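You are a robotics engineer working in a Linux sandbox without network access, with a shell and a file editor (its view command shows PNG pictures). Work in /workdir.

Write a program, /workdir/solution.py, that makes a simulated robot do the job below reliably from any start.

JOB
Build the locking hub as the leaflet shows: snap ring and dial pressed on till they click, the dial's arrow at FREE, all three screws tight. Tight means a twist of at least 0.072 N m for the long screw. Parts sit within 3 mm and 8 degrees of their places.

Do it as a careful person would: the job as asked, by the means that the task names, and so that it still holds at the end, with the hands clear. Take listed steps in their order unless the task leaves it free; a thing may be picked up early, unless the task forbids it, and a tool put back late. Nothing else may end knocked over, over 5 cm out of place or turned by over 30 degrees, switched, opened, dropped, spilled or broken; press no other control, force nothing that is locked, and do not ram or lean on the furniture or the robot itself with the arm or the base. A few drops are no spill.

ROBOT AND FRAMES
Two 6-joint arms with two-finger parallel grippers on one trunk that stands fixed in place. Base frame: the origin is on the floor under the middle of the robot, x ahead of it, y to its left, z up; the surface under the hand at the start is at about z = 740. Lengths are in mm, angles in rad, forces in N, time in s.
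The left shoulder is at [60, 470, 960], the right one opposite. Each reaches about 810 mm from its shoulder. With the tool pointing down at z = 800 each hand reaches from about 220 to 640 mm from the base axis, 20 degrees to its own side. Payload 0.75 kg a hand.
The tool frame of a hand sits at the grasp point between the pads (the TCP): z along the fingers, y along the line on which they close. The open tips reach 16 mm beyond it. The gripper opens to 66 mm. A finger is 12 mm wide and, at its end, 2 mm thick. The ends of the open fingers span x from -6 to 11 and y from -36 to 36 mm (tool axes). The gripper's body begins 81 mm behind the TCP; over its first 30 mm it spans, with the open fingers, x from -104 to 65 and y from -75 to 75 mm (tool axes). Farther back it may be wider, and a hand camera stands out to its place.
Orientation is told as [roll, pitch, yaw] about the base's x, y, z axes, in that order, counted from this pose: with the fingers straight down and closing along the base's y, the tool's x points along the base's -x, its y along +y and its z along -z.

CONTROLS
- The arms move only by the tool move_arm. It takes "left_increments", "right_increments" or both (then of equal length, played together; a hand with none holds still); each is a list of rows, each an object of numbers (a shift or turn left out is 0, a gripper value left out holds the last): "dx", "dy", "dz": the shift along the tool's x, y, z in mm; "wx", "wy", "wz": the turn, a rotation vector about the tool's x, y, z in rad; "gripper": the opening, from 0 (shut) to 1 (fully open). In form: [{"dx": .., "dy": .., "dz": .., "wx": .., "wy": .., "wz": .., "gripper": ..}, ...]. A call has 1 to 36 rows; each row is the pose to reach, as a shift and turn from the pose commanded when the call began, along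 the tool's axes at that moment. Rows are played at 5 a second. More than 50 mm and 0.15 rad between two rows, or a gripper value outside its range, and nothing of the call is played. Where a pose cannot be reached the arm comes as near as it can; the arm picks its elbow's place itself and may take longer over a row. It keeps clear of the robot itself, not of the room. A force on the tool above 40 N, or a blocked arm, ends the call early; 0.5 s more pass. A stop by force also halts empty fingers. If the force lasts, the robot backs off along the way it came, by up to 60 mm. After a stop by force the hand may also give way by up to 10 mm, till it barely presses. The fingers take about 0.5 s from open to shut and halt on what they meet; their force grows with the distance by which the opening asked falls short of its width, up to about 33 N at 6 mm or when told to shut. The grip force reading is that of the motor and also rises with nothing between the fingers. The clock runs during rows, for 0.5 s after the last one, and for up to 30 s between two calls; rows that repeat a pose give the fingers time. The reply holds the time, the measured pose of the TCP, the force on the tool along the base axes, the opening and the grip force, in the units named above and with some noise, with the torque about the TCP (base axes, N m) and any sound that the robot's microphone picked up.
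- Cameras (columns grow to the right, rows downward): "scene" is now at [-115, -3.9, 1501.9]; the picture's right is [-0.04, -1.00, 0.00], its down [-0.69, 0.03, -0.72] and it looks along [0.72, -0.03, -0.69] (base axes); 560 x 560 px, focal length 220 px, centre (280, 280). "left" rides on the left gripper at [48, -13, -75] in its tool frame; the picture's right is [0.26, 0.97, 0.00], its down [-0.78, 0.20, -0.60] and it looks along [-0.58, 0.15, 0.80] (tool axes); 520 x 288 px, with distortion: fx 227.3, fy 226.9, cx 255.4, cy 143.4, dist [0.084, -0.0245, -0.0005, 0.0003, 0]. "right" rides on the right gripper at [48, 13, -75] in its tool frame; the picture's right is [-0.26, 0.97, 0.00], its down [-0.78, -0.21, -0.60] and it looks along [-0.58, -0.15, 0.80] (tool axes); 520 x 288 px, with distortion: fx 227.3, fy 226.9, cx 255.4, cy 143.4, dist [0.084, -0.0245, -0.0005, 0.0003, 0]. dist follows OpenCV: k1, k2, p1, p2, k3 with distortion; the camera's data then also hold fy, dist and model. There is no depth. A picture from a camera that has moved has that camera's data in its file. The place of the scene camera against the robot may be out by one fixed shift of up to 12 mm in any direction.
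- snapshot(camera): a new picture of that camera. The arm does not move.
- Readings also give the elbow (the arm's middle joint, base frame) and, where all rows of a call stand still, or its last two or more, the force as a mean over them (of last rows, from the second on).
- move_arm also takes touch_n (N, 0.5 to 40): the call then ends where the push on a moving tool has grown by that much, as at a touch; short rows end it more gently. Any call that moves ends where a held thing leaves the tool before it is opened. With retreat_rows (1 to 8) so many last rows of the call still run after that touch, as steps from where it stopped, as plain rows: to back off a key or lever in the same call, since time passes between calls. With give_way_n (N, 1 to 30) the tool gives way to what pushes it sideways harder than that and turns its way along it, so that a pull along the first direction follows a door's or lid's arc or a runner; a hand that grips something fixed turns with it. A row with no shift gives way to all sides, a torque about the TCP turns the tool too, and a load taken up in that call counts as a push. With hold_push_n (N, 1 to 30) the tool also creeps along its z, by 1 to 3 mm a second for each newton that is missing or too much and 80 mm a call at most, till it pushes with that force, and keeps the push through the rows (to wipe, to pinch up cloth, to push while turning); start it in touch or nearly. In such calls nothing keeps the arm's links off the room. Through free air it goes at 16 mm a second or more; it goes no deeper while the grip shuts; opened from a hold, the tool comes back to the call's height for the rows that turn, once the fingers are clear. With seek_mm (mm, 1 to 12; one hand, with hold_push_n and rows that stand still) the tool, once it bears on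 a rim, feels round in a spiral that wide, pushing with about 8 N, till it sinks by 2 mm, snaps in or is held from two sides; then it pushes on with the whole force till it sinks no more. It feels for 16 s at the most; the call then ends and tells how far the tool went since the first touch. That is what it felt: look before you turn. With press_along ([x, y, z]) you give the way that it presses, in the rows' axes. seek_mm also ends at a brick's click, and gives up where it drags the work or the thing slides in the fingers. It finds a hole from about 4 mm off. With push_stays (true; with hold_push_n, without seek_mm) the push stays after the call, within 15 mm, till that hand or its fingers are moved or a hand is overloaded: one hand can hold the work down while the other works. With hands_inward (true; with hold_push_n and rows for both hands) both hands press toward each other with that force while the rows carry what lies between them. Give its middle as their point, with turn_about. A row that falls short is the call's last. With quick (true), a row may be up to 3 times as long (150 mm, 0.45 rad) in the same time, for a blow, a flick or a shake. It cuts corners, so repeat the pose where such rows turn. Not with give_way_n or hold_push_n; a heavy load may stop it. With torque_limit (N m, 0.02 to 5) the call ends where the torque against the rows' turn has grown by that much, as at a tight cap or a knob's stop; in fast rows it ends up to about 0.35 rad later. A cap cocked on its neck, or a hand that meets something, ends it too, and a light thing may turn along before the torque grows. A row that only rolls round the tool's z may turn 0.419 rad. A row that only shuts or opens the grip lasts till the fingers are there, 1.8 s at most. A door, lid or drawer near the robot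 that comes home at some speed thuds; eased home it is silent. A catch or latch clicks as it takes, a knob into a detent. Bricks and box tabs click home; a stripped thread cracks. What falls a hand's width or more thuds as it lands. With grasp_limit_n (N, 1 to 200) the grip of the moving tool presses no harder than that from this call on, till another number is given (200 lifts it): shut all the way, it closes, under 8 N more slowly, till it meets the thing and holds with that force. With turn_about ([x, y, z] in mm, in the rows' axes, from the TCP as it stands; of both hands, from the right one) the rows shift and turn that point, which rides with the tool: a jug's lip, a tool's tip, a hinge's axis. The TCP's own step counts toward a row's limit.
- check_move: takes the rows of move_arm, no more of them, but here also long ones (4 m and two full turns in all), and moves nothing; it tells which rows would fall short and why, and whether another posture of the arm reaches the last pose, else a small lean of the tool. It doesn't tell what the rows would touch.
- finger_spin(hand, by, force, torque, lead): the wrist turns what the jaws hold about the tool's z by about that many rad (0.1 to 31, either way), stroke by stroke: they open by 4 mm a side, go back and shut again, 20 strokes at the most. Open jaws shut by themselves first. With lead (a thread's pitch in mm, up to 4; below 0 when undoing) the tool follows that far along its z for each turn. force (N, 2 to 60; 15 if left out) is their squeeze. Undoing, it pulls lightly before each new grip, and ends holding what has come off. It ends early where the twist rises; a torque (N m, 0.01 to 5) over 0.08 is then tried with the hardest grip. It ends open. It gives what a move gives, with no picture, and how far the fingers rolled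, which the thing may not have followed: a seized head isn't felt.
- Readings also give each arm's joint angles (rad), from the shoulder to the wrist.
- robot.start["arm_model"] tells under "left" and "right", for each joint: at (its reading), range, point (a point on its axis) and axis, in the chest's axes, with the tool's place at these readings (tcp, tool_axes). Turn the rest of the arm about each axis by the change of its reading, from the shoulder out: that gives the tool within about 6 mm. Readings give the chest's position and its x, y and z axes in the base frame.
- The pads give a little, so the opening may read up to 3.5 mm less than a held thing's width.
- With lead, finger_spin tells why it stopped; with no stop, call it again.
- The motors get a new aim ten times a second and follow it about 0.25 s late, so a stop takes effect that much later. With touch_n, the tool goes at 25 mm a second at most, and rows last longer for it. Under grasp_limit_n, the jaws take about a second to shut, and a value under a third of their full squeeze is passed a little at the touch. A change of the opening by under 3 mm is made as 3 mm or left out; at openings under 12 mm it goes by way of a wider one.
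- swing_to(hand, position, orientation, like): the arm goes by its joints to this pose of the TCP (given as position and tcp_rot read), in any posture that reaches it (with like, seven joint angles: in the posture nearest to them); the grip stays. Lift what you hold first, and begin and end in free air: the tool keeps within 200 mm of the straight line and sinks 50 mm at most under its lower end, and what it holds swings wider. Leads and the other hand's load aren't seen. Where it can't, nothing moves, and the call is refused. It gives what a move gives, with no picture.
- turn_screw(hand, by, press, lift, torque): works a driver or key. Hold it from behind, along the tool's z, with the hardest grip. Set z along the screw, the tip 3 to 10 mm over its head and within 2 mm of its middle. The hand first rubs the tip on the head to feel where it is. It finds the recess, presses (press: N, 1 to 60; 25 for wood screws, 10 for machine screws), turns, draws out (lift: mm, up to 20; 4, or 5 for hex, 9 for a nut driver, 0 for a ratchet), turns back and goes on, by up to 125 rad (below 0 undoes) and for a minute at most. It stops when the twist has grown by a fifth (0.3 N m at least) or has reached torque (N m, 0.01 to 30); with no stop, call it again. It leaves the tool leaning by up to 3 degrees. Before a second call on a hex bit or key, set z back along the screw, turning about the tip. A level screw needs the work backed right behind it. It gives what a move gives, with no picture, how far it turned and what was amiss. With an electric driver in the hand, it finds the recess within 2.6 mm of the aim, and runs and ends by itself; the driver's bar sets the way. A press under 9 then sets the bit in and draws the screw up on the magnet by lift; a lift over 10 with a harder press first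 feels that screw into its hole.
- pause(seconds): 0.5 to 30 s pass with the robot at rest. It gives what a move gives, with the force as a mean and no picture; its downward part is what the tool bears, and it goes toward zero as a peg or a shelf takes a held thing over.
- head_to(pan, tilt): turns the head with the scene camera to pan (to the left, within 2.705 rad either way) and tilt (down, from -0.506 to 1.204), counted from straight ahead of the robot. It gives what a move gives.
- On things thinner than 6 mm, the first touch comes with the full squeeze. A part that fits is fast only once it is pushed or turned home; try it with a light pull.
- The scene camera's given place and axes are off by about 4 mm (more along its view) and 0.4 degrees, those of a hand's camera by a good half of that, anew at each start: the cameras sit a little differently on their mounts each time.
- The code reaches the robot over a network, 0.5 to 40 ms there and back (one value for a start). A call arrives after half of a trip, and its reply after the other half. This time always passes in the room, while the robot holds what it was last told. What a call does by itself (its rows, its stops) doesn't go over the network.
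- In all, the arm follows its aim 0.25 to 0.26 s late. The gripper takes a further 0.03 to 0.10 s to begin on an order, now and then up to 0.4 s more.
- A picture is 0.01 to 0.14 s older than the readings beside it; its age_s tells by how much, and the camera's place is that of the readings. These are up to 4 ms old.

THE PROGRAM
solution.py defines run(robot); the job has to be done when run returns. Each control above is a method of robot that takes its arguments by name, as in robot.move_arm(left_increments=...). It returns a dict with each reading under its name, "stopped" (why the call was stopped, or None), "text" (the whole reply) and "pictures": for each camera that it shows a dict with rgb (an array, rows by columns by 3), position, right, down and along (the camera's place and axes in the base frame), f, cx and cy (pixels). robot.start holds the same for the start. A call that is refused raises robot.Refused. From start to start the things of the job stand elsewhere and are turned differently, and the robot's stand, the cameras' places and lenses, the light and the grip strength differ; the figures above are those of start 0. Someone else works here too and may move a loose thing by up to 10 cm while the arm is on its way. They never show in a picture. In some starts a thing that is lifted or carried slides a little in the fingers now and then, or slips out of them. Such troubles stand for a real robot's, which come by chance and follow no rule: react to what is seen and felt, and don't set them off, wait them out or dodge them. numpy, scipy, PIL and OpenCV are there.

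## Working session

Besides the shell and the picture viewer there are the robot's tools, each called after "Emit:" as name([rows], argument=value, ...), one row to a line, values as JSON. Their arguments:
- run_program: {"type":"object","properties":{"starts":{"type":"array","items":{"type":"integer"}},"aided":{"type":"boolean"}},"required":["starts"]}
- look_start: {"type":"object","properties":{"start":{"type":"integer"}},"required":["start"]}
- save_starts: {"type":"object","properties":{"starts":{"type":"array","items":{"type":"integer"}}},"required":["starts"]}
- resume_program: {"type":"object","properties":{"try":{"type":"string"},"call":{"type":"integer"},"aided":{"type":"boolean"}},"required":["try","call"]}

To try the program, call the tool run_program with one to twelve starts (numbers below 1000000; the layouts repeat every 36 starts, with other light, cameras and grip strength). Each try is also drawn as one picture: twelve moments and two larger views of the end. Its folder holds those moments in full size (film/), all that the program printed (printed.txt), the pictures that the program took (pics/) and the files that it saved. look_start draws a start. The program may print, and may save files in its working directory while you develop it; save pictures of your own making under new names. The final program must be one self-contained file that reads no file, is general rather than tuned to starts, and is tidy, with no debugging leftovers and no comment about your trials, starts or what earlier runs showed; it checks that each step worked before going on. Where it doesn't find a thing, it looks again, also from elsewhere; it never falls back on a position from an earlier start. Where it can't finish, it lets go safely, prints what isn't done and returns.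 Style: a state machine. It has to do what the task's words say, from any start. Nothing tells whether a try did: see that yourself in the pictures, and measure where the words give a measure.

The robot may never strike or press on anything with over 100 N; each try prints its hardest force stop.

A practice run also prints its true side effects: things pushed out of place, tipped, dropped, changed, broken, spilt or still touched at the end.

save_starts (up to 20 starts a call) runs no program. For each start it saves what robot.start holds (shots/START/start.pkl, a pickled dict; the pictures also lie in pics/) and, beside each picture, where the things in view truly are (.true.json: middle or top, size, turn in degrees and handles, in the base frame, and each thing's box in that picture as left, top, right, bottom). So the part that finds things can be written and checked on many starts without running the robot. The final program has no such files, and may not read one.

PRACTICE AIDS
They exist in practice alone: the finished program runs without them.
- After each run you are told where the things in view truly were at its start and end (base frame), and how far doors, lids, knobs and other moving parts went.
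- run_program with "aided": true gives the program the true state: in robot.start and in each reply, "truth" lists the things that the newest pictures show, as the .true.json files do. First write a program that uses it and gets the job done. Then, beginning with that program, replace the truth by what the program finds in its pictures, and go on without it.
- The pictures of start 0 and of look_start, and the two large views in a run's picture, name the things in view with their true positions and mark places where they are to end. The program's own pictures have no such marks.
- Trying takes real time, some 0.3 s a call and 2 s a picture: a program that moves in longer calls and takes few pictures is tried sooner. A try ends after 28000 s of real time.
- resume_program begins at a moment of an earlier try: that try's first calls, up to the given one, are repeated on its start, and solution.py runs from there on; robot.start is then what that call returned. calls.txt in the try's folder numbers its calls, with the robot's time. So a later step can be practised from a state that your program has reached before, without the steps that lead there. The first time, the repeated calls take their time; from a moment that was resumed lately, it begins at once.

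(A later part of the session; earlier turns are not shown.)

```bash
cd /workdir; cat src/b_kin.py; sed -n 60,151p src/e_shapes.py
```

```text
# ---------------------------------------------------------------- kinematics

TOOL_DOWN = np.diag([-1.0, 1.0, -1.0])
UPPER_ARM = np.array([59.55, 0.0, 300.0])
FOREARM = 300.0
HAND = 199.75
FULL_STRETCH = 598.0
EASY_LOW = np.array([-2.9, -1.7, 0.2, -2.6, 0.2, -2.93])
EASY_HIGH = np.array([2.9, 1.19, 2.98, 2.6, 2.08, 2.93])
WRIST_SAG = 8e-3
STIFFNESS = np.array([60.0, 280.0, 270.0, 55.0, 110.0, 6.0])


def tool_axes(heading, lean):
    """Fingers pointing down and, by `lean`, forward along `heading`; they close on a level line."""
    return rot_z(heading) @ rot_y(-lean) @ TOOL_DOWN


def heading_of(T):
    return float(np.arctan2(-T[0, 1], T[1, 1]))


class Chain:
    """The joints of one arm.

    `offsets` holds what the six readings and the shoulder's place are out by, and `trim` the small motion
    that is still to be added where the hand is at work.
    """

    def __init__(self, side):
        self.sign = 1.0 if side == "right" else -1.0
        self.shoulder = np.array([60.0, -470.0 * self.sign, 960.0])
        self.offsets, self.trim = np.zeros(9), np.eye(4)

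    def nominal(self, q):
        A = rot_z(self.sign * q[0]) @ rot_y(q[1])
        elbow = self.shoulder + A @ UPPER_ARM
        A = A @ rot_y(q[2])
        wrist = elbow + FOREARM * A[:, 2]
        A = A @ rot_z(self.sign * q[3]) @ rot_y(q[4]) @ rot_z(self.sign * q[5])
        return pose(wrist + HAND * A[:, 2], A)

    def solve(self, T):
        """The joints that give nominal poses, or the stretched arm that comes nearest to them."""
        x, y, z = np.moveaxis(T[..., :3, 3] - HAND * T[..., :3, 2] - self.shoulder, -1, 0)
        upper, bend, d = norm(UPPER_ARM), np.arctan2(UPPER_ARM[0], UPPER_ARM[2]), np.sqrt(x * x + y * y + z * z)
        lift = np.arccos(np.clip((upper ** 2 + d * d - FOREARM ** 2) / (2 * upper * d), -1, 1))
        q0, q1 = np.arctan2(y, x), np.arctan2(np.hypot(x, y), z) - lift - bend
        q2 = np.arccos(np.clip((d * d - upper ** 2 - FOREARM ** 2) / (2 * upper * FOREARM), -1, 1)) + bend
        c, s, cc, ss = np.cos(q0), np.sin(q0), np.cos(q1 + q2), np.sin(q1 + q2)
        forearm = np.array([[c * cc, s * cc, -ss], [-s, c, 0 * c], [c * ss, s * ss, cc]])
        M = np.einsum("ik...,...kj->ij...", forearm, T[..., :3, :3])
        return np.stack([self.sign * q0, q1, q2, self.sign * np.arctan2(M[1, 2], M[0, 2]),
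                         np.arccos(np.clip(M[2, 2], -1, 1)), self.sign * np.arctan2(M[2, 1], -M[2, 0])], -1)

    def error(self, q):
        """True joints less read joints: the offsets, and the wrist giving under the hand's weight."""
        A = rot_y(q[1] + q[2]) @ rot_z(self.sign * q[3])
        moment = np.cross(A @ [np.sin(q[4]), 0, np.cos(q[4])], -UP)
        sag = WRIST_SAG * np.array([0, 0, 0, self.sign * moment @ A[:, 2], moment @ A[:, 1], 0])
        return self.offsets[:6] + sag

    def true_pose(self, q):
        return self.trim @ shifted(self.nominal(q + self.error(q)), self.offsets[6:])

    def joints(self, T):
        """The joint readings at which the tool truly has this pose."""
        q = self.solve(shifted(inv(self.trim) @ T, -self.offsets[6:]))
        return q - self.error(q - self.offsets[:6])

    def strain(self, q, point, force, torque):
        """How far the motors' aims must lead the joints to bear on a point of the tool (N and N m, base axes)."""
        T, load = self.nominal(q), np.zeros(6)
        for joint, nudge in enumerate(1e-5 * np.eye(6)):
            S = self.nominal(q + nudge)
            load[joint] = (apply(S, point) - apply(T, point)) @ force / 1000 + rot_log(S[:3, :3] @ T[:3, :3].T) @ torque
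        return load / 1e-5 / STIFFNESS

    def azimuth(self, point):
        return float(np.arctan2(point[1] - self.shoulder[1], point[0] - self.shoulder[0]))

    def stretch(self, T):
        return np.linalg.norm(T[..., :3, 3] - HAND * T[..., :3, 2] - self.shoulder - self.offsets[6:], axis=-1)

    def slack(self, T):
        """How far poses lie within the arm's easy range, in mm; below zero they lie outside."""
        q, stretch = self.solve(shifted(T, -self.offsets[6:])) - self.offsets[:6], self.stretch(T)
        joints = np.minimum(q - EASY_LOW, EASY_HIGH - q).min(-1)
        return np.minimum(np.minimum(FULL_STRETCH - stretch, stretch - 190.0), 200.0 * joints)

    def raised(self, T, level):
        """A pose over T at this height at least, drawn toward the shoulder as far as the reach needs."""
        T = shifted(T, UP * max(level - T[2, 3], 0))
        inward = polar(-2.0, self.azimuth(T[:3, 3] - HAND * T[:3, 2]))
        while self.stretch(T) > FULL_STRETCH + 2.0:
            T = shifted(T, inward)
        return T

    def leant(self, T, point):
        """Pose T, tipped about a point of the tool as far as the reach needs."""
        centre = apply(T, point)
        R = rot_exp(polar(0.01, self.azimuth(centre) - np.pi / 2))
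        for _ in range(30):
            if self.stretch(T) < FULL_STRETCH + 3.0:
                break
            T = pose(centre + R @ (T[:3, 3] - centre), R @ T[:3, :3])
        return T
              [Wall(polygon(4.55, n=30), 60.5, 64, ANY, 0.65, step=1.0), Wall(polygon(2.5), 0, 60, ANY, top=False, step=3.0)],
              [tube(3.85, 60.7, 63.3)])
DIAL = Shape([rim(ARROW, 25, LIGHT, 1.3)],
             [Wall(polygon(26.5), 1.0, 8, RED), Wall(rectangle(6.15, 21.75), 8, 25, RED, 0.4, foot=False)],
             [tube(25.7, 1.5, 7.5), *[tube(5.7, 7, 24.3, centre=(0, y)) for y in np.linspace(-15.5, 15.5, 9)]])

DRIVER = Shape(walls=[Wall(polygon(2.95), 4, 43.5, ANY, foot=False, top=False),
                      Wall(rounded_square(13.1, 3.0), 43.5, 47.5, YELLOW, 0.8, top=False),
                      Wall(rounded_square(12.1, 3.0), 55.1, 57.6, 0.5 * DARK - YELLOW, 0.0, top=False),
                      Wall(rounded_square(16.3), 66.3, 88, DARK, foot=False, top=False),
                      Wall(rounded_square(16.3), 88, 90.1, YELLOW, 0.0, top=False),
                      Wall(rounded_square(15.6), 90.9, 93, YELLOW, 0.0, foot=False)],
               tubes=[tube(11.2, 44, 66), tube(15.1, 66, 90.5), tube(2.3, 4, 43)])
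BOARD = Shape(holes(4.2, 18, [(-35.4, 69.6), (35.4, 69.6)]), [Wall(rectangle(75.5, 100.8), 0, 12, YELLOW, step=12.0)])
HOLDER = Shape(walls=[Wall(rectangle(30, 69.3), 0, 12, YELLOW, step=4.0),
                      Wall(rectangle(14, 59), 12, 51, YELLOW, foot=False, brow=LIGHT, step=4.0)],
               tubes=[tube(13, 12, 50, centre=(0, y)) for y in np.linspace(-46, 46, 9)])


class Part(Thing):
    """A loose part, how it is gripped, and where it goes. Its pose is where it was last seen.

    period: the turn after which it looks the same (0 if round). span: its width between the fingers.
    aside: how far from its axis the fingers close. low: how far above its underside the fingertips end.
    avoid: how far the fingers must keep round from its lugs or keyways. steep: the most lean that it is lifted with.
    mate: the shape that it is aimed by. nose: how far above its underside it meets that.
    play, sway: how far off its mate's axis, and how far tilted, it may be when it is lowered.
    entry, free, seat: how high over the flange it meets its mate, is let go, and is at home.
    push: the most force that it is lowered with. force: the most that it is pressed home with, if it has to be.
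    """

    def __init__(self, name, shape, radius, height, span, low, entry, free, seat, period=0.0, aside=0.0, avoid=0.0,
                 steep=1.0, place=(0, 0), mate=BASE, nose=0.0, play=1.7, sway=0.12, squeeze=200.0, spare=7.0, push=3.0,
                 force=0.0):
        super().__init__(shape, None)
        self.name, self.radius, self.height, self.period, self.mate = name, radius, height, period, mate
        self.span, self.low, self.aside, self.avoid, self.steep, self.squeeze = span, low, aside, avoid, steep, squeeze
        self.entry, self.free, self.seat, self.play, self.push, self.force = entry, free, seat, play, push, force
        self.opening, self.lowest, self.nose, self.sway = min(span + 2 * spare, OPENING), low, pose(UP * nose), sway
        self.home, self.rod = pose([place[0], place[1], seat]), height > 3 * radius
        self.pressed, self.dropped, self.coaxed, self.leads, self.doubted = False, False, 0, [], []

    def hull(self, T):
        return apply(T, [polar(self.radius, a, z) for a in np.arange(12) * np.pi / 6 for z in (0, self.height)])

    def leans(self, T):
        return not self.rod and tilt_of(T) > 0.1

    def attitudes(self):
        """The axes that it may have at rest: standing, and, if it is a thin rod, lying."""
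        turns = np.arange(12 if self.shape is PIN else 24) * np.pi / 12
        return [[np.eye(3)], [rot_z(turn) @ rot_y(np.pi / 2) for turn in turns]][:1 + (self.radius < 10)]

    def laid(self, R, place):
        """Its pose when it rests with these axes, with its middle over a place."""
        hull = self.hull(pose(R=R))
        return pose(place - np.r_[hull.mean(0)[:2], hull[:, 2].min()], R)


class Screw(Part):
    """owed: the turning that the fingers still have to give it. untried: the turns that its recess may have."""

    TURNS = np.arange(18) * np.pi / 36

    def __init__(self, place):
        super().__init__("long screw", SCREW, 4.6, 64, 9.2, 57.5, 54, 4, -6, place=place, mate=COVER, push=6.0)
        self.owed, self.untried, self.tight = 14 * np.pi, np.ones(18, bool), False

    def tried_by(self, first, sweep):
        """The turns of the recess at which a driver takes hold and still has room to twist, as it sweeps clockwise."""
        return (first - self.TURNS) % (np.pi / 2) < sweep - 0.4


def list_parts():
    """The parts in the leaflet's order."""
    return [*[Part("dowel pin", PIN, 4, 26, 8, 15, 0, -8, -11, place=place, play=1.8, push=13.0, force=30.0)
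              for place in PIN_PLACES],
            Part("bronze thrust washer", WASHER, 19, 4, 38, -2.5, 24, 5, 0, sway=0.3),
            Part("drive gear", GEAR, 19, 20, 38, 8, 33, 6, 4, period=np.pi / 3, push=6.0),
            Part("snap ring", SNAP_RING, 14, 6, 28, -0.5, 33, 27.5, 25, sway=0.3, force=36.0),
            Part("return spring", SPRING, 24.5, 26, 49, 15, 26, 2, 0, play=4.0, squeeze=12.0),
            Part("hub body", BODY, 45, 34, 15, 22, 15, 5, 0, period=2 * np.pi, aside=37.2, avoid=0.45),
            Part("clutch ring", CLUTCH, 33.5, 14, 59, 7.5, 34, 28.5, 26, period=np.pi, avoid=0.45),
            Part("nylon cam", CAM, 27, 26, 14, 16, 40, 36, 35),
            Part("hub cover", COVER, 45, 20, 40.5, 13, 49, 49, 34, period=2 * np.pi, aside=25.0, steep=0.36, spare=3.0,
                 mate=CAM, nose=17.0, play=0.9, sway=0.25),
            *map(Screw, SCREW_PLACES),
            Part("hub dial", DIAL, 26.5, 25, 53, 2.5, 61, 57, 54, period=2 * np.pi, mate=CAM, spare=6.0, force=36.0)]


def make_driver():
    return Part("stubby screwdriver", DRIVER, 18, 95, 34, 68, 60, 59.5, 56, period=np.pi / 2)
```

```bash
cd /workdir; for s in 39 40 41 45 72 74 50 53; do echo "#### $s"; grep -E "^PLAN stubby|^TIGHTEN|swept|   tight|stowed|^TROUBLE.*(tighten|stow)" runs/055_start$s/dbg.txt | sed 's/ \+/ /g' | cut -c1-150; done
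```

```text
#### 39
PLAN stubby screwdriver right worth 3.95 at [ 607. -247. 745.] tilt 0.01 lean 0.70 heading 67 turn 0 None False t 1822
TIGHTEN 10 arc 110 from 36 [1 1 1 1 1 1 1 1 1 1 1 1 1 1 1 1 1 1] TRUE 533 -15 z764..828 yaw 0 tilt 0
 swept from 36 to -71 tip [ 0. -4.4 57.3] tq [0.01, -0.09, 0.17] F [ -8. -11. 4.] w 35.0
 tight False TRUE 533 -15 z764..828 yaw 0 tilt 0
TIGHTEN 11 arc 124 from 50 [1 1 1 1 1 1 1 1 1 1 1 1 1 1 1 1 1 1] TRUE 471 14 z764..828 yaw -1 tilt 0
 swept from 50 to -55 tip [-3.1 -1.2 57.7] tq [-0.25, 0.17, -0.14] F [2. 6. 3.] w 34.7
 swept from -55 to -57 tip [ 0. -0.5 57.6] tq [-0.35, 0.24, -0.17] F [4. 8. 4.] w 34.7
 tight True TRUE 471 14 z764..828 yaw -52 tilt 0
TIGHTEN 12 arc 124 from 68 [1 1 1 1 1 1 1 1 1 1 1 1 1 1 1 1 1 1] TRUE 471 -44 z764..828 yaw -18 tilt 0
 swept from 68 to 47 tip [-0.1 -0.1 60.1] tq [0.16, -0.2, -0.12] F [-6. -5. -2.] w 34.7
 swept from 47 to 45 tip [-1.3 0. 61.3] tq [0.11, -0.1, -0.12] F [-9. -6. -0.] w 34.7
 tight True TRUE 471 -44 z764..828 yaw -40 tilt 0
 stowed TRUE 599 -250 z744..844 yaw -20 tilt 82
PLAN stubby screwdriver right worth 1.82 at [ 606. -245. 748.] tilt 0.04 lean 0.75 heading 47 turn 0 None False t 2148
TIGHTEN 10 arc 113 from 58 [1 1 1 1 1 1 1 1 1 1 1 1 1 1 1 1 1 1] TRUE 533 -15 z764..828 yaw -8 tilt 0
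 swept from 58 to -18 tip [ 1.3 -0.2 57.9] tq [-0.33, 0.13, -0.13] F [ 0. -1. 3.] w 35.3
 swept from -18 to -20 tip [ 2.5 0.2 58. ] tq [-0.27, 0.17, -0.13] F [3. 4. 4.] w 35.3
 tight True TRUE 533 -15 z764..828 yaw -23 tilt 0
 stowed TRUE 599 -250 z744..844 yaw -19 tilt 83
#### 40
PLAN stubby screwdriver right worth 4.33 at [ 553. -337. 750.] tilt 0.02 lean 0.70 heading 55 turn 0 None False t 2608
TIGHTEN 10 arc 117 from -178 [1 1 1 1 1 1 1 1 1 1 1 1 1 1 1 1 1 1] TRUE 532 -15 z764..828 yaw 63 tilt 0
 swept from -178 to 94 tip [ 1.5 -1.6 56.9] tq [-0.31, 0.16, -0.12] F [4. 7. 4.] w 30.9
 swept from 94 to 92 tip [ 3.2 -1.1 56.8] tq [-0.23, 0.17, -0.1] F [4. 7. 4.] w 30.9
 tight True TRUE 532 -15 z764..828 yaw 5 tilt 0
TIGHTEN 11 arc 124 from -164 [1 1 1 1 1 1 1 1 1 1 1 1 1 1 1 1 1 1] TRUE 471 14 z764..828 yaw -6 tilt 0
 swept from -164 to 152 tip [-1. -2.6 56.2] tq [0.23, -0.31, -0.06] F [-4. -4. -2.] w 30.9
 swept from 152 to 151 tip [-0.4 -0.8 57.4] tq [0.02, -0.23, -0.03] F [-6. -6. -1.] w 30.9
 tight True TRUE 471 14 z764..828 yaw -27 tilt 0
TIGHTEN 12 arc 124 from -150 [1 1 1 1 1 1 1 1 1 1 1 1 1 1 1 1 1 1] TRUE 471 -44 z764..828 yaw 219 tilt 0
 swept from -150 to 96 tip [-4.4 -0.6 57.2] tq [-0.36, 0.18, -0.13] F [0. 3. 2.] w 30.9
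 swept from 96 to 95 tip [ 1.1 0.8 57.1] tq [-0.3, 0.19, -0.17] F [2. 5. 5.] w 30.9
 tight True TRUE 471 -44 z764..828 yaw 184 tilt 0
 stowed TRUE 555 -338 z744..844 yaw 15 tilt 83
#### 41
PLAN stubby screwdriver right worth 4.31 at [ 622. -217. 748.] tilt 0.03 lean 0.70 heading -23 turn 0 None False t 2221
TIGHTEN 10 arc 107 from -155 [1 1 1 1 1 1 1 1 1 1 1 1 1 1 1 1 1 1] TRUE 533 -15 z764..828 yaw -2 tilt 0
 swept from -156 to 102 tip [-4.4 7.7 54.1] tq [0.47, -0.33, 0.22] F [-4. -7. 3.] w 30.8
 tight False TRUE 533 -15 z764..828 yaw -2 tilt 0
TIGHTEN 11 arc 107 from -157 [1 1 1 1 1 1 1 1 1 1 1 1 1 1 1 1 1 1] TRUE 471 14 z764..828 yaw 44 tilt 0
 swept from -158 to 102 tip [-0.6 -1.6 58.3] tq [-0.3, 0.32, -0.15] F [ 5. 11. 7.] w 30.8
 swept from 102 to 101 tip [-0.8 -1.7 58.2] tq [-0.29, 0.32, -0.09] F [ 5. 11. 7.] w 30.8
 tight True TRUE 471 14 z764..828 yaw 10 tilt 0
TIGHTEN 12 arc 124 from -141 [1 1 1 1 1 1 1 1 1 1 1 1 1 1 1 1 1 1] TRUE 471 -44 z764..828 yaw 263 tilt 0
 swept from -142 to 134 tip [-2.1 -2.5 54.7] tq [-0.36, 0.31, -0.06] F [3. 5. 6.] w 30.8
 swept from 134 to 131 tip [-1.7 -2. 54.6] tq [-0.28, 0.16, -0.05] F [2. 2. 4.] w 30.8
 tight True TRUE 471 -44 z764..828 yaw 219 tilt 0
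 stowed TRUE 615 -229 z745..843 yaw -24 tilt 86
PLAN stubby screwdriver right worth 1.81 at [ 624. -218. 746.] tilt 0.01 lean 0.70 heading -32 turn 0 None False t 2441
PLAN stubby screwdriver right worth 1.94 at [ 623. -217. 746.] tilt 0.02 lean 0.80 heading -44 turn 0 None False t 2444
TIGHTEN 10 arc 117 from -137 [0 0 0 0 0 1 1 0 0 0 0 0 0 0 0 0 0 0] TRUE 533 -15 z764..828 yaw -2 tilt 0
 swept from -138 to 115 tip [ 0.7 -2.4 56.9] tq [-0.11, 0.08, -0.15] F [2. 3. 1.] w 35.1
 swept from 115 to 114 tip [ 0.9 -2.5 56.7] tq [-0.21, 0.27, -0.22] F [ 5. 11. 4.] w 35.1
 tight True TRUE 533 -15 z764..828 yaw -48 tilt 0
 stowed TRUE 616 -228 z745..844 yaw -37 tilt 85
#### 45
PLAN stubby screwdriver right worth 3.14 at [ 634. -292. 746.] tilt 0.02 lean 0.90 heading -30 turn 0 None False t 2066
TIGHTEN 10 arc 79 from 131 [1 1 1 1 1 1 1 1 1 1 1 1 1 1 1 1 1 1] TRUE 583 35 z764..828 yaw -39 tilt 0
 swept from 132 to 101 tip [-0.1 -1.1 57.9] tq [0.12, -0.25, -0.04] F [-3. -2. -0.] w 34.6
 swept from 101 to 98 tip [ 0.5 -0.4 58.2] tq [0.14, -0.16, -0.05] F [-9. -6. -0.] w 34.6
 tight True TRUE 583 35 z764..828 yaw -70 tilt 0
TIGHTEN 11 arc 96 from 146 [1 1 1 1 1 1 1 1 1 1 1 1 1 1 1 1 1 1] TRUE 521 64 z764..828 yaw -64 tilt 0
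 swept from 146 to 60 tip [ 1.3 -1.9 58.1] tq [-0.24, 0.18, -0.15] F [ 6. 12. 3.] w 34.6
 swept from 60 to 58 tip [ 2.2 -1.4 58.5] tq [-0.19, 0.18, -0.02] F [ 6. 11. 1.] w 34.9
 tight True TRUE 521 64 z764..828 yaw 247 tilt 0
TIGHTEN 12 arc 58 from 158 [1 1 1 1 1 1 1 1 1 1 1 1 1 1 1 1 1 1] TRUE 521 6 z764..828 yaw -1 tilt 0
 swept from 158 to 104 tip [-0. -3.5 58.3] tq [-0.15, 0.22, 0.03] F [5. 3. 5.] w 34.6
 tight False TRUE 521 6 z764..828 yaw -1 tilt 0
 stowed TRUE 637 -282 z744..844 yaw 15 tilt 80
PLAN stubby screwdriver right worth 1.84 at [ 633. -292. 746.] tilt 0.03 lean 0.70 heading 34 turn 0 None False t 2321
TIGHTEN 12 arc 107 from 77 [1 1 1 1 1 1 1 0 0 0 0 0 0 0 1 1 1 1] TRUE 521 6 z764..828 yaw -1 tilt 0
 swept from 78 to -26 tip [ 2. -5.6 57. ] tq [0.03, -0.13, 0.12] F [ -7. -12. 3.] w 31.7
 tight False TRUE 521 6 z764..828 yaw -1 tilt 0
 stowed TRUE 638 -282 z745..844 yaw 5 tilt 81
PLAN stubby screwdriver right worth 1.95 at [ 635. -288. 746.] tilt 0.03 lean 0.60 heading -32 turn 0 None False t 2405
PLAN stubby screwdriver right worth 2.10 at [ 637. -293. 742.] tilt 0.03 lean 0.55 heading 15 turn 0 None False t 2411
PLAN stubby screwdriver right worth 2.31 at [ 636. -289. 742.] tilt 0.03 lean 0.70 heading -10 turn 0 None False t 2417
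TIGHTEN 12 arc 110 from 127 [0 0 0 0 0 0 0 0 0 0 0 0 0 0 0 0 1 0] TRUE 521 6 z764..828 yaw -1 tilt 0
 swept from 128 to 20 tip [ 5.9 1.1 71.5] tq [0.2, -0.29, 0.07] F [-3. -5. 12.] w 34.6
 tight False TRUE 521 6 z764..828 yaw -1 tilt 0
 stowed TRUE 638 -282 z745..844 yaw 0 tilt 82
PLAN stubby screwdriver right worth 2.25 at [ 634. -292. 746.] tilt 0.04 lean 0.70 heading 88 turn 0 None False t 2629
TIGHTEN 12 arc 113 from 30 [1 1 1 1 1 1 1 1 1 1 1 1 1 1 1 1 1 1] TRUE 521 6 z764..828 yaw -41 tilt 0
 swept from 31 to -35 tip [-1.1 -1.8 56.7] tq [-0.26, 0.14, -0.03] F [6. 7. 5.] w 34.9
 swept from -35 to -38 tip [ 1. -1.2 56.7] tq [-0.25, 0.15, -0.09] F [5. 8. 4.] w 34.9
 tight True TRUE 521 6 z764..828 yaw -46 tilt 0
 stowed TRUE 638 -283 z745..844 yaw -3 tilt 82
#### 72
PLAN stubby screwdriver right worth 4.14 at [ 605. -360. 746.] tilt 0.01 lean 0.45 heading 29 turn 0 None False t 1728
TIGHTEN 10 arc 124 from 114 [1 1 1 1 1 1 1 1 1 1 1 1 1 1 1 1 1 1] TRUE 533 -65 z764..828 yaw 28 tilt 0
 swept from 113 to 61 tip [ 0.5 -0.5 57.5] tq [0.03, -0.19, 0.01] F [-5. -4. -2.] w 30.7
 swept from 61 to 60 tip [ 1.5 -0. 57.6] tq [0.12, -0.28, -0.01] F [-1. -1. -0.] w 30.7
 tight True TRUE 533 -65 z764..828 yaw -28 tilt 0
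TIGHTEN 11 arc 124 from 135 [1 1 1 1 1 1 1 1 1 1 1 1 1 1 1 1 1 1] TRUE 471 -36 z764..828 yaw -1 tilt 0
 swept from 135 to 15 tip [-4.4 -2.4 56.5] tq [0.07, 0.04, 0.06] F [-6. -8. 4.] w 30.7
 tight False TRUE 471 -36 z764..828 yaw -1 tilt 0
TIGHTEN 12 arc 124 from 158 [1 1 1 1 1 1 1 1 1 1 1 1 1 1 1 1 1 1] TRUE 471 -94 z764..828 yaw 8 tilt 0
 swept from 157 to 79 tip [-0.8 -0.8 56.9] tq [0.01, -0.16, -0.04] F [-1. -1. -0.] w 30.7
 swept from 79 to 78 tip [-1.1 -0.7 58.2] tq [0.03, -0.16, 0.02] F [-6. -4. -1.] w 30.7
 tight True TRUE 471 -94 z764..828 yaw -12 tilt 0
 stowed TRUE 602 -362 z744..844 yaw 40 tilt 81
PLAN stubby screwdriver right worth 2.22 at [ 605. -359. 747.] tilt 0.00 lean 0.35 heading 81 turn 0 None False t 2094
TIGHTEN 11 arc 124 from 80 [1 1 1 1 1 1 1 1 1 1 1 1 1 1 1 1 1 1] TRUE 471 -36 z764..828 yaw -21 tilt 0
 swept from 80 to 64 tip [-0.7 -0.1 59.1] tq [0.0, -0.18, -0.06] F [-10. -7. -2.] w 35.1
 swept from 64 to 62 tip [ 0.1 -0.2 58.8] tq [0.04, -0.16, -0.03] F [-12. -9. -2.] w 35.1
 tight True TRUE 471 -36 z764..828 yaw -26 tilt 0
 stowed TRUE 603 -361 z745..844 yaw 25 tilt 81
#### 74
PLAN stubby screwdriver left worth 3.78 at [515. -90. 747.] tilt 0.01 lean 0.75 heading -48 turn 0 None False t 2040
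PLAN stubby screwdriver left worth 3.77 at [515. -89. 744.] tilt 0.01 lean 0.70 heading -43 turn 0 None False t 2044
TIGHTEN 10 arc 124 from -154 [1 1 1 1 1 1 1 1 1 1 1 1 1 1 1 1 1 1] TRUE 482 85 z764..828 yaw 51 tilt 0
 swept from -154 to 99 tip [-2.4 0.6 56.8] tq [0.1, 0.38, -0.11] F [2. 0. 3.] w 33.2
 swept from 99 to 98 tip [-1.1 -0.4 56.6] tq [0.12, 0.29, -0.09] F [ 4. -1. 3.] w 33.2
 tight True TRUE 482 85 z764..828 yaw 24 tilt 0
TIGHTEN 11 arc 110 from -128 [1 1 1 1 1 1 1 1 1 1 1 1 1 1 1 1 1 1] TRUE 421 114 z764..828 yaw 6 tilt 0
 swept from -128 to 125 tip [-4.5 1.5 60.2] tq [-0.05, -0.05, 0.0] F [ 5. -6. 1.] w 33.2
 tight False TRUE 421 114 z764..828 yaw 6 tilt 0
TIGHTEN 12 arc 124 from -144 [1 1 1 1 1 1 1 1 1 1 1 1 1 1 1 1 1 1] TRUE 421 56 z764..828 yaw 20 tilt 0
 swept from -144 to 155 tip [-1.7 2.1 59.1] tq [-0.21, -0.08, -0.05] F [-2. 4. -2.] w 33.2
 swept from 155 to 154 tip [-0.6 1.7 59.7] tq [-0.18, 0.02, -0.03] F [-2. 5. 0.] w 33.2
 tight True TRUE 421 56 z764..828 yaw -13 tilt 0
 stowed TRUE 513 -95 z744..845 yaw 37 tilt 80
PLAN stubby screwdriver left worth 1.83 at [514. -91. 746.] tilt 0.04 lean 0.75 heading -54 turn 0 None False t 2399
PLAN stubby screwdriver left worth 1.86 at [512. -88. 744.] tilt 0.04 lean 0.65 heading -48 turn 0 None False t 2403
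PLAN stubby screwdriver left worth 1.98 at [512. -89. 743.] tilt 0.03 lean 0.75 heading -29 turn 0 None False t 2406
TIGHTEN 11 arc 124 from -138 [1 1 1 1 1 1 1 1 1 1 1 1 1 1 1 1 1 1] TRUE 421 114 z764..828 yaw -2 tilt 0
 swept from -138 to 149 tip [-4. -0.3 58.8] tq [-0.12, -0.08, -0.18] F [-3. 4. -1.] w 35.0
 swept from 149 to 146 tip [-3.5 0. 58.8] tq [-0.11, -0.1, -0.16] F [-2. 4. -0.] w 35.0
 tight True TRUE 421 114 z764..828 yaw -15 tilt 0
 stowed TRUE 513 -95 z744..844 yaw 33 tilt 80
#### 50
PLAN stubby screwdriver right worth 2.71 at [ 478. -187. 748.] tilt 0.00 lean 0.90 heading 12 turn 0 None False t 1957
TIGHTEN 10 arc 65 from 80 [1 1 1 1 1 1 1 1 1 1 1 1 1 1 1 1 1 1] TRUE 532 85 z764..828 yaw 240 tilt 0
 swept from 80 to 18 tip [-0.9 -1.7 58.5] tq [0.1, -0.05, 0.09] F [-5. -9. 5.] w 31.0
 tight False TRUE 532 85 z764..828 yaw 240 tilt 0
TIGHTEN 11 arc 83 from 95 [1 1 1 1 1 1 1 1 1 1 1 1 1 1 1 1 1 1] TRUE 471 114 z764..828 yaw -2 tilt 0
 swept from 95 to 64 tip [-0.6 -2.1 58.4] tq [0.1, -0.18, -0.06] F [-4. -5. -1.] w 30.8
 swept from 64 to 63 tip [ 0.3 -0.2 59. ] tq [0.06, -0.13, -0.04] F [-7. -7. -0.] w 30.8
 tight True TRUE 471 114 z764..828 yaw -21 tilt 0
TIGHTEN 12 arc 55 from 110 [1 1 1 1 1 1 1 1 1 1 1 1 1 1 1 1 1 1] TRUE 471 56 z764..828 yaw -7 tilt 0
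 swept from 110 to 59 tip [-0.3 -2.9 56.8] tq [-0.08, 0.13, 0.29] F [5. 4. 3.] w 31.0
 tight False TRUE 471 56 z764..828 yaw -21 tilt 0
 stowed TRUE 478 -191 z744..844 yaw 26 tilt 83
PLAN stubby screwdriver right worth 2.51 at [ 478. -186. 746.] tilt 0.02 lean 0.90 heading 49 turn 0 None False t 2127
TIGHTEN 10 arc 65 from 41 [1 1 1 1 1 1 1 1 0 0 0 0 0 0 0 0 0 1] TRUE 533 85 z764..828 yaw 240 tilt 0
 swept from 41 to -21 tip [ 2.4 -1. 58.2] tq [0.22, -0.18, 0.11] F [-1. -3. 9.] w 34.7
 tight False TRUE 532 85 z764..828 yaw 240 tilt 0
TIGHTEN 12 arc 113 from 69 [0 0 0 0 0 1 1 1 1 1 1 1 1 1 1 1 0 0] TRUE 471 56 z764..828 yaw -21 tilt 0
 swept from 69 to -41 tip [-0.1 -3.5 55.6] tq [0.11, -0.21, 0.15] F [ -4. -10. 2.] w 34.7
 tight False TRUE 471 56 z764..828 yaw -21 tilt 0
 stowed TRUE 479 -190 z744..844 yaw 6 tilt 81
PLAN stubby screwdriver right worth 2.72 at [ 479. -185. 746.] tilt 0.04 lean 0.90 heading -1 turn 0 None False t 2392
TIGHTEN 10 arc 72 from 95 [0 0 0 0 0 0 0 0 0 0 0 0 0 0 0 0 0 1] TRUE 533 85 z764..828 yaw 241 tilt 0
 swept from 95 to 49 tip [ 0.4 -1.9 57.2] tq [-0.33, 0.12, -0.07] F [4. 8. 3.] w 31.0
 swept from 49 to 46 tip [ 3.3 -0.8 57.3] tq [-0.3, 0.1, -0.11] F [4. 7. 3.] w 31.0
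 tight True TRUE 533 85 z764..828 yaw 229 tilt 0
TIGHTEN 12 arc 117 from 120 [1 1 1 1 1 1 1 1 1 1 1 1 1 1 1 1 1 1] TRUE 471 56 z764..828 yaw -27 tilt 0
 swept from 119 to 6 tip [ 0.5 -3.2 58. ] tq [-0.08, -0.08, 0.08] F [ -5. -11. 6.] w 30.8
 tight False TRUE 471 56 z764..828 yaw -27 tilt 0
 stowed TRUE 478 -190 z744..845 yaw 17 tilt 81
PLAN stubby screwdriver right worth 1.77 at [ 479. -188. 746.] tilt 0.05 lean 0.85 heading 8 turn 0 None False t 2703
TIGHTEN 12 arc 117 from 109 [1 1 1 1 1 1 1 1 1 1 1 1 1 1 1 1 1 1] TRUE 471 56 z764..828 yaw -32 tilt 0
 swept from 109 to 47 tip [-1.7 -4.7 57.3] tq [-0.12, -0.08, -0.04] F [1. 2. 2.] w 31.0
 swept from 47 to 45 tip [ 1.5 -0.3 57. ] tq [-0.29, 0.14, -0.01] F [2. 4. 2.] w 31.0
 tight True TRUE 471 56 z764..828 yaw -40 tilt 0
 stowed TRUE 478 -190 z744..845 yaw 13 tilt 81
#### 53
PLAN stubby screwdriver right worth 4.08 at [ 578. -251. 745.] tilt 0.00 lean 0.30 heading 34 turn 0 None False t 1796
TIGHTEN 10 arc 124 from 133 [1 1 1 1 1 1 1 1 1 1 1 1 1 1 1 1 1 1] TRUE 483 -65 z764..828 yaw -31 tilt 0
 swept from 133 to 51 tip [-2.9 -3.7 56.7] tq [-0.12, 0.04, 0.01] F [-3. -4. 0.] w 30.7
 swept from 51 to 47 tip [ 0.8 1.4 56.6] tq [0.06, -0.16, 0.0] F [-2. -3. -1.] w 30.7
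 tight True TRUE 483 -65 z764..828 yaw -38 tilt 0
TIGHTEN 11 arc 124 from 166 [1 1 1 1 1 1 1 1 1 1 1 1 1 1 1 1 1 1] TRUE 421 -36 z764..828 yaw -49 tilt 0
 swept from 166 to 109 tip [ 2.2 -2.7 58.1] tq [-0.14, 0.02, -0.02] F [0. 1. 1.] w 30.7
 swept from 109 to 105 tip [ 1.6 -3.7 61.1] tq [0.11, -0.17, -0.08] F [-7. -6. -2.] w 30.7
 tight True TRUE 421 -36 z764..828 yaw -72 tilt 0
TIGHTEN 12 arc 124 from -173 [1 1 1 1 1 1 1 1 1 1 1 1 1 1 1 1 1 1] TRUE 421 -94 z764..828 yaw -56 tilt 0
 swept from -173 to 102 tip [ 0.1 -3. 57.6] tq [0.14, -0.18, -0.02] F [-3. -2. -3.] w 30.7
 swept from 102 to 99 tip [ 0.1 -4.8 58.6] tq [0.08, -0.25, -0.01] F [-5. -4. -1.] w 30.7
 tight True TRUE 421 -94 z764..828 yaw -79 tilt 0
 stowed TRUE 580 -251 z744..844 yaw 24 tilt 81
```

```bash
cd /workdir; ls runs/055_start39 | grep -v "^ck_" | head -20; cat runs/055_start39/printed.txt | tail -5; for s in 42 43 46; do echo "#### $s"; grep -E "^PLAN stubby|^TIGHTEN|swept|   tight|stowed|^TROUBLE.*(tighten|stow)" runs/055_start$s/dbg.txt | sed 's/ \+/ /g' | cut -c1-150 | head -42; done
```

```text
calls.txt
dbg.txt
film
film.png
fits2.pkl
moves.pkl
pics
pics.pkl
printed.txt
solution.py
fitted 14 troubles 2
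#### 42
PLAN stubby screwdriver right worth 3.07 at [ 601. -279. 745.] tilt 0.01 lean 0.90 heading -22 turn 0 None False t 2032
TIGHTEN 10 arc 58 from 141 [1 1 1 1 1 1 1 1 1 1 1 1 1 1 1 1 1 1] TRUE 583 35 z764..828 yaw 33 tilt 0
 swept from 141 to 86 tip [-5. 4.7 57. ] tq [0.15, -0.05, 0.16] F [-6. -8. 7.] w 35.5
 tight False TRUE 583 35 z764..828 yaw 34 tilt 0
TIGHTEN 11 arc 79 from 157 [1 1 1 1 1 1 1 1 1 1 1 1 1 1 1 1 1 1] TRUE 521 64 z764..828 yaw 250 tilt 0
 swept from 157 to 81 tip [ 7.6 -7.6 56.6] tq [0.07, -0.08, 0.12] F [-3. -6. 8.] w 35.5
 tight False TRUE 521 64 z764..828 yaw 250 tilt 0
TIGHTEN 12 arc 117 from 175 [1 1 1 1 1 1 1 1 1 1 1 1 1 1 1 1 1 1] TRUE 521 6 z764..828 yaw 230 tilt 0
 swept from 175 to 120 tip [-3.1 -0.3 60. ] tq [0.17, -0.03, 0.22] F [1. 1. 2.] w 35.5
TROUBLE Trouble the hand did not come up freely in tighten setbacks 3 t 2247
TROUBLE Trouble the hand was stopped on its way in stow setbacks 4 t 2252
TROUBLE Trouble the hand was stopped on its way in stow setbacks 5 t 2256
TROUBLE Trouble the hand was stopped on its way in stow setbacks 6 t 2261
TROUBLE Trouble the hand was stopped on its way in stow setbacks 7 t 2265
 stowed TRUE 600 -281 z745..843 yaw 29 tilt 86
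PLAN stubby screwdriver right worth 0.97 at [ 601. -272. 745.] tilt 0.01 lean 0.30 heading 28 turn 0 None False t 2308
PLAN stubby screwdriver right worth 1.10 at [ 601. -272. 745.] tilt 0.01 lean 0.40 heading -22 turn 0 None False t 2320
 stowed TRUE 598 -282 z745..843 yaw 50 tilt 85
PLAN stubby screwdriver right worth 1.16 at [ 608. -274. 755.] tilt 0.01 lean 0.35 heading -5 turn 0 None False t 2360
 stowed TRUE 597 -281 z744..844 yaw 53 tilt 83
PLAN stubby screwdriver right worth 1.01 at [ 609. -274. 746.] tilt 0.04 lean 0.35 heading -38 turn 0 None False t 2402
PLAN stubby screwdriver right worth 0.89 at [ 610. -275. 744.] tilt 0.05 lean 0.30 heading -24 turn 0 None False t 2406
PLAN stubby screwdriver right worth 1.00 at [ 607. -274. 748.] tilt 0.05 lean 0.30 heading 61 turn 0 None False t 2412
PLAN stubby screwdriver right worth 0.87 at [ 607. -274. 748.] tilt 0.05 lean 0.40 heading 111 turn 0 None False t 2424
#### 43
PLAN stubby screwdriver right worth 1.40 at [ 645. -152. 745.] tilt 0.01 lean 0.95 heading 51 turn 0 None False t 1863
PLAN stubby screwdriver right worth 1.45 at [ 648. -152. 744.] tilt 0.01 lean 0.95 heading -12 turn 0 None False t 1872
TIGHTEN 11 arc 41 from 116 [1 1 1 1 1 1 1 1 1 1 1 1 1 1 1 1 1 1] TRUE 471 106 z764..828 yaw -2 tilt 0
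 swept from 115 to 78 tip [ 1. -0.4 55. ] tq [0.35, -0.17, 0.25] F [-2. -6. 7.] w 35.0
 tight False TRUE 471 164 z764..828 yaw -14 tilt 0
TIGHTEN 12 arc 89 from 137 [1 1 1 1 1 1 1 1 1 1 1 1 1 1 1 1 1 1] TRUE 471 164 z764..828 yaw -14 tilt 0
 swept from 136 to 63 tip [ 2.3 -2.3 56.8] tq [-0.33, 0.09, -0.14] F [4. 9. 2.] w 34.8
 swept from 63 to 61 tip [ 3.5 -1.9 56.9] tq [-0.33, 0.06, -0.13] F [4. 9. 4.] w 34.8
 tight True TRUE 471 106 z764..828 yaw -32 tilt 0
 stowed TRUE 645 -158 z745..844 yaw 35 tilt 84
PLAN stubby screwdriver right worth 1.07 at [ 646. -152. 746.] tilt 0.01 lean 1.05 heading 45 turn 0 None False t 2007
TIGHTEN 10 arc 41 from 64 [1 1 1 1 1 1 1 1 1 1 1 1 1 1 1 1 1 1] TRUE 533 135 z764..828 yaw -8 tilt 0
 swept from 63 to 25 tip [ 0.5 -0.3 58.1] tq [0.18, -0.08, 0.13] F [-4. -9. 10.] w 30.8
 tight False TRUE 533 135 z764..828 yaw -8 tilt 0
TIGHTEN 11 arc 55 from 77 [1 1 0 0 0 0 1 1 1 1 1 1 1 1 1 1 1 1] TRUE 471 164 z764..828 yaw -14 tilt 0
 swept from 76 to 61 tip [ 0.1 -2.5 58. ] tq [0.1, -0.23, -0.11] F [-8. -8. 2.] w 30.8
 swept from 61 to 26 tip [ 2.9 -0.3 56.9] tq [0.17, -0.14, 0.6] F [-2. -8. 10.] w 30.8
 tight False TRUE 471 164 z764..828 yaw -57 tilt 0
 stowed TRUE 644 -158 z744..844 yaw 45 tilt 83
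PLAN stubby screwdriver right worth 1.23 at [ 643. -154. 745.] tilt 0.02 lean 1.05 heading -4 turn 0 None False t 2130
TIGHTEN 10 arc 38 from 100 [1 1 1 1 1 1 1 1 1 1 0 0 0 1 1 1 1 1] TRUE 533 135 z764..828 yaw -8 tilt 0
 swept from 99 to 65 tip [ 3.1 -2.3 56.4] tq [0.17, -0.11, 0.29] F [2. 1. 6.] w 34.5
 tight False TRUE 533 135 z764..828 yaw -23 tilt 0
TIGHTEN 11 arc 45 from 109 [1 1 0 0 0 0 1 1 1 0 0 0 0 0 0 0 1 1] TRUE 471 164 z764..828 yaw -57 tilt 0
 swept from 109 to 67 tip [-0.1 -2.1 69.1] tq [0.05, -0.09, 0.05] F [ -9. -19. 8.] w 34.1
 tight False TRUE 471 164 z764..828 yaw -57 tilt 0
 stowed TRUE 644 -158 z744..844 yaw 45 tilt 84
PLAN stubby screwdriver right worth 1.38 at [ 643. -152. 746.] tilt 0.04 lean 1.05 heading -21 turn 0 None False t 2264
TIGHTEN 10 arc 45 from 123 [0 0 1 1 1 1 1 1 1 1 0 0 0 1 1 1 1 0] TRUE 533 135 z764..828 yaw -23 tilt 0
 swept from 123 to 81 tip [ 2. -2.6 57.7] tq [0.21, -0.15, 0.1] F [-4. -9. 6.] w 34.8
 tight False TRUE 533 135 z764..828 yaw -23 tilt 0
TIGHTEN 11 arc 55 from 133 [0 0 0 0 0 0 1 1 1 0 0 0 0 0 0 0 1 1] TRUE 471 164 z764..828 yaw -57 tilt 0
 swept from 133 to 118 tip [-0.4 -2.7 57.7] tq [0.11, -0.18, -0.07] F [-6. -5. -1.] w 34.8
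 swept from 118 to 117 tip [ 0.3 -1.5 57.5] tq [0.23, -0.25, -0.06] F [-7. -7. -0.] w 34.8
 tight True TRUE 471 164 z764..828 yaw -59 tilt 0
 stowed TRUE 643 -158 z744..845 yaw 37 tilt 82
PLAN stubby screwdriver right worth 0.82 at [ 643. -153. 747.] tilt 0.04 lean 1.10 heading 13 turn 0 None False t 2424
TIGHTEN 10 arc 45 from 85 [0 0 1 0 0 0 0 1 1 1 0 0 0 1 1 1 1 0] TRUE 533 135 z764..828 yaw -23 tilt 0
 swept from 84 to 42 tip [-0.1 -0.9 57.2] tq [0.26, -0.21, 0.12] F [-3. -9. 4.] w 30.8
 tight False TRUE 533 135 z764..828 yaw -23 tilt 0
 stowed TRUE 645 -159 z745..843 yaw 14 tilt 85
PLAN stubby screwdriver right worth 1.08 at [ 643. -152. 751.] tilt 0.05 lean 1.10 heading 48 turn 0 None False t 2510
#### 46
PLAN stubby screwdriver right worth 2.62 at [ 565. -269. 749.] tilt 0.02 lean 0.95 heading 100 turn 0 None False t 1976
TIGHTEN 10 arc 58 from 76 [1 1 1 1 1 1 1 1 1 1 1 1 1 1 1 1 1 1] TRUE 533 85 z764..828 yaw -88 tilt 0
 swept from 76 to 20 tip [ 1.8 -0.9 58.4] tq [0.24, -0.15, 0.08] F [-3. -6. 8.] w 33.7
 tight False TRUE 533 85 z764..828 yaw -88 tilt 0
TIGHTEN 11 arc 79 from 91 [1 1 1 1 1 1 1 1 1 1 1 1 1 1 1 1 1 1] TRUE 471 114 z764..828 yaw -15 tilt 0
 swept from 91 to 39 tip [ 2.2 -0.6 57.1] tq [-0.21, 0.06, -0.08] F [4. 7. 1.] w 33.6
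 swept from 39 to 36 tip [ 1.9 -0.6 56.9] tq [-0.23, 0.07, -0.14] F [3. 7. 2.] w 33.5
 tight True TRUE 471 114 z764..828 yaw -49 tilt 0
TIGHTEN 12 arc 55 from 47 [1 1 1 1 1 1 1 1 1 1 1 1 1 1 1 1 1 1] TRUE 471 56 z764..828 yaw -1 tilt 0
 swept from 47 to -5 tip [ 2.1 0.3 56.3] tq [-0.01, -0.23, 0.14] F [-2. -7. 7.] w 33.4
 tight False TRUE 471 56 z764..828 yaw 0 tilt 0
 stowed TRUE 554 -278 z745..843 yaw 12 tilt 86
PLAN stubby screwdriver right worth 2.31 at [ 563. -264. 750.] tilt 0.04 lean 0.95 heading -44 turn 0 None False t 2182
TIGHTEN 10 arc 65 from -141 [1 1 1 1 1 1 1 1 1 0 0 0 0 0 0 0 1 1] TRUE 533 85 z764..828 yaw -88 tilt 0
 swept from -141 to 157 tip [ -0. -11.5 37.2] tq [0.11, -0.23, 0.26] F [-2. -7. 1.] w 35.3
 tight False TRUE 533 85 z764..828 yaw 262 tilt 0
TIGHTEN 12 arc 107 from -118 [1 1 1 0 0 0 0 0 0 0 1 1 1 1 1 1 1 1] TRUE 471 56 z764..828 yaw 0 tilt 0
 swept from -118 to 139 tip [ 4. -2.7 57.3] tq [-0.09, -0.01, 0.22] F [ 4. 7. 12.] w 35.2
 tight False TRUE 471 56 z764..828 yaw -26 tilt 0
 stowed TRUE 554 -278 z745..843 yaw 2 tilt 86
PLAN stubby screwdriver right worth 2.33 at [ 563. -268. 748.] tilt 0.04 lean 0.85 heading 70 turn 0 None False t 2329
TIGHTEN 10 arc 48 from 90 [0 0 0 0 0 0 0 0 1 0 0 0 0 0 0 0 1 1] TRUE 533 85 z764..828 yaw 262 tilt 0
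 swept from 90 to 44 tip [ 7.1 -4.9 52.2] tq [0.17, -0.09, -0.05] F [6. 7. 8.] w 35.6
 tight False TRUE 471 114 z764..828 yaw -49 tilt 0
TIGHTEN 12 arc 103 from 119 [0 0 0 0 0 0 0 0 0 0 0 0 0 1 0 0 0 0] TRUE 471 56 z764..828 yaw -26 tilt 0
 swept from 119 to 18 tip [ 3.6 -5.2 59.8] tq [-0.01, -0.07, 0.12] F [ -5. -12. 7.] w 35.5
 tight False TRUE 471 56 z764..828 yaw -26 tilt 0
 stowed TRUE 555 -275 z744..844 yaw -11 tilt 82
PLAN stubby screwdriver right worth 2.74 at [ 563. -265. 750.] tilt 0.05 lean 0.90 heading -63 turn 0 None False t 2620
PLAN stubby screwdriver right worth 2.85 at [ 564. -261. 749.] tilt 0.05 lean 0.95 heading -49 turn 0 None False t 2630
PLAN stubby screwdriver right worth 2.96 at [ 566. -264. 746.] tilt 0.04 lean 0.85 heading 49 turn 0 None False t 2633
TIGHTEN 10 arc 48 from 149 [0 0 0 0 0 0 0 0 1 0 0 0 0 0 0 0 0 0] TRUE 533 85 z764..828 yaw 262 tilt 0
TROUBLE Trouble the stubby screwdriver does not go in in tighten setbacks 5 t 2818
 stowed TRUE 556 -276 z744..844 yaw -2 tilt 84
PLAN stubby screwdriver right worth 2.92 at [ 565. -267. 746.] tilt 0.03 lean 0.95 heading -23 turn 0 None False t 2852
PLAN stubby screwdriver right worth 3.06 at [ 564. -269. 746.] tilt 0.04 lean 0.95 heading -64 turn 0 None False t 2858
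PLAN stubby screwdriver right worth 2.70 at [ 567. -270. 747.] tilt 0.05 lean 0.95 heading 67 turn 0 None False t 2862
PLAN stubby screwdriver right worth 2.87 at [ 566. -266. 745.] tilt 0.05 lean 0.95 heading 46 turn 0 None False t 2873
TIGHTEN 10 arc 65 from 151 [0 0 0 0 0 0 0 0 1 0 0 0 0 0 0 0 0 0] TRUE 533 85 z764..828 yaw 262 tilt 0
TROUBLE Trouble the hand met something on its way down in tighten setbacks 10 t 3004
TROUBLE Trouble the hand was stopped on its way in stow setbacks 11 t 3014
 stowed TRUE 567 -269 z767..821 yaw 117 tilt 100
```

```bash
cd /workdir; cat tmp/fv.py | head -50; cat tmp/off.py; cat src/d_camera.py
```

```text
# view fits of a run: fv.py run idx,... [crop] [-n] [cols]
exec(open('/workdir/tmp/env.py').read())
run=rundir(sys.argv[1]); P=stream(run+'/pics.pkl'); F=stream(run+'/fits2.pkl') if glob.glob(run+'/fits2.pkl') else []
idx=[int(x) for x in sys.argv[2].split(',')]
crop=int(sys.argv[3]) if len(sys.argv)>3 else 200; ims=[]; cols=4 if len(idx)>6 or len(idx)==4 else 3
def pic(e):
    p=Picture(e['pic'],e['place']); p.blocked=np.unpackbits(e['blocked'])[:p.blocked.size].reshape(p.blocked.shape); return p
for i in idx:
    p=pic(P[i]); fs=[f for f in F if f[0]==i]
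    if fs:
        _,place,ts=fs[-1]; ts=[t for t in ts if t[0]]; shown=[(globals()[n],T) for n,T,s in ts if s] or [(globals()[ts[0][0]],ts[0][1])]
        c=apply(shown[-1][1],[0,0,50 if shown[-1][0] in (SCREW, DRIVER) else 8])
        ims.append(overlay(p,shown,crop,1320//cols,c,i,'-n' not in sys.argv,place,[(globals()[n],T) for n,T,s in ts if not s]))
    else: ims.append(overlay(p,[],crop,1320//cols,apply(P[i]['tool'],[0,0,25]),i))
grid(ims,cols)
# offline access to a checkpoint: w=load_ck(run,tag)
import os,sys
exec(open('/workdir/tmp/env.py').read())
os.makedirs('/tmp/off',exist_ok=True); os.chdir('/tmp/off')
exec(open('/workdir/tmp/dev.py').read())
def say(*a): print(*a)
def note(*a): pass
def note_pose(*a): pass
class _Fake: start={}; Refused=Exception
def load_ck(run,tag): return restore(_Fake(),rundir(run)+'/ck_%s.pkl'%tag)
def newpic(e):
    p=Picture(e['pic'],e['place'].copy()); p.blocked=np.unpackbits(e['blocked'])[:p.blocked.size].reshape(p.blocked.shape); p.index=-1; return p


# ---------------------------------------------------------------- pictures

LIGHT = np.array([1.0, 1.0, 1.0]) / 3
DARK = -LIGHT
RED = np.array([1.0, -0.5, -0.5])
GREEN = np.array([-0.5, 1.0, -0.5])
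YELLOW = np.array([0.5, 0.5, -1.0])
BLUE = np.array([-1.0, 0.0, 1.0])
ANY = np.zeros(3)

FINGER = np.array([[8.3, 0.75, 18.2], [-1.5, 0.3, 17.0], [-23.6, 6.3, -45.0], [17.1, 19.1, -25.0]])
FINGER_HULLS = [
    np.vstack([FINGER, [[-34, 9, -75], [20.5, 26, -42], [18, 7, -36], [20, 34, -70]]]),
    np.array([[18, 7, -36], [25, 8, -46], [28, 9, -56], [27, 10, -66], [18, 26, -36], [25, 26, -46],
              [28, 27, -56], [27, 28, -66], [0, 10, -75], [0, 30, -75]], float)]
HAND_HULLS = [np.array([[x, y, z] for x in (-30, 30) for y in (-75, 75) for z in (-81, -110)], float),
              np.array([[x, y, z] for x, z in ((57, -68), (70, -85), (30, -100), (30, -60)) for y in (-27, 27)], float),
              np.array([[x, y, z] for x in (-104, -40) for y in (-30, 30) for z in (-81, -110)], float)]


def nominal_mount(sign):
    """A hand camera's place in the tool frame, as drawn."""
    along = unit(np.array([-0.577, -0.1535 * sign, 0.802]))
    right = np.array([-0.2565 * sign, 0.9665, 0.0])
    right = unit(right - along * (right @ along))
    return pose([47.7, 12.6 * sign, -74.8], np.column_stack([right, np.cross(along, right), along]))


def on_fingers(points, width):
    """Points of one finger, put on both fingers at this opening."""
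    return [(points + [0, width / 2, 0]) * [1, side, 1] for side in (1, -1)]


class Picture:
    """One picture with its lens, the camera's place, and the pixels that something near hides."""

    def __init__(self, data, place, side=None):
        self.pose, self.side = place, side
        self.tones = 60 * np.log(data["rgb"].astype(np.float32) + 25)
        self.slopes = [ndimage.gaussian_filter(self.tones, (1.3, 1.3, 0), order) for order in ((0, 1, 0), (1, 0, 0))]
        self.focal = np.array([data["f"], data.get("fy", data["f"])])
        self.centre = np.array([data["cx"], data["cy"]])
        self.dist = np.asarray(data.get("dist", np.zeros(5)), float)
        self.blocked = np.zeros(self.tones.shape[:2], np.uint8)

    def pixels(self, P):
        """Where points in the camera's frame are seen."""
        z = np.maximum(P[..., 2], 1.0)
        x, y = np.clip(P[..., 0] / z, -1.6, 1.6), np.clip(P[..., 1] / z, -1.6, 1.6)
        k1, k2, p1, p2, k3 = self.dist
        r = x * x + y * y
        g = 1 + np.minimum(r, 2.0) * (k1 + np.minimum(r, 2.0) * (k2 + r * k3))
        u = x * g + 2 * p1 * x * y + p2 * (r + 2 * x * x)
        v = y * g + p1 * (r + 2 * y * y) + 2 * p2 * x * y
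        return np.stack([u, v], -1) * self.focal + self.centre

    def project(self, P):
        return self.pixels(apply(inv(self.pose), P))

    def rays(self, uv):
        K = np.array([[self.focal[0], 0, self.centre[0]], [0, self.focal[1], self.centre[1]], [0, 0, 1]])
        xy = cv2.undistortPoints(np.asarray(uv, float).reshape(-1, 1, 2), K, self.dist).reshape(-1, 2)
        return unit(np.c_[xy, np.ones(len(xy))]) @ self.pose[:3, :3].T

    def clear(self, uv):
        rows, cols = self.blocked.shape
        u, v = np.round(uv[..., 0]).astype(int), np.round(uv[..., 1]).astype(int)
        inside = (u > 2) & (u < cols - 3) & (v > 2) & (v < rows - 3)
        return inside & (self.blocked[np.clip(v, 0, rows - 1), np.clip(u, 0, cols - 1)] == 0)

    def cover(self, points, margin=2):
        """Marks what the hull of these points hides."""
        a, b = np.triu_indices(len(points), 1)
        dense = np.vstack([points[a] + t * (points[b] - points[a]) for t in (0, 0.25, 0.5, 0.75, 1)])
        hull = cv2.convexHull(np.round(self.project(dense)).astype(np.int32))
        cv2.fillConvexPoly(self.blocked, hull, 1)
        cv2.polylines(self.blocked, [hull], True, 1, 2 * margin)


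def sample(image, uv):
    uv = uv.astype(np.float32)
    return cv2.remap(image, uv[..., 0], uv[..., 1], cv2.INTER_LINEAR, borderMode=cv2.BORDER_REPLICATE)
```

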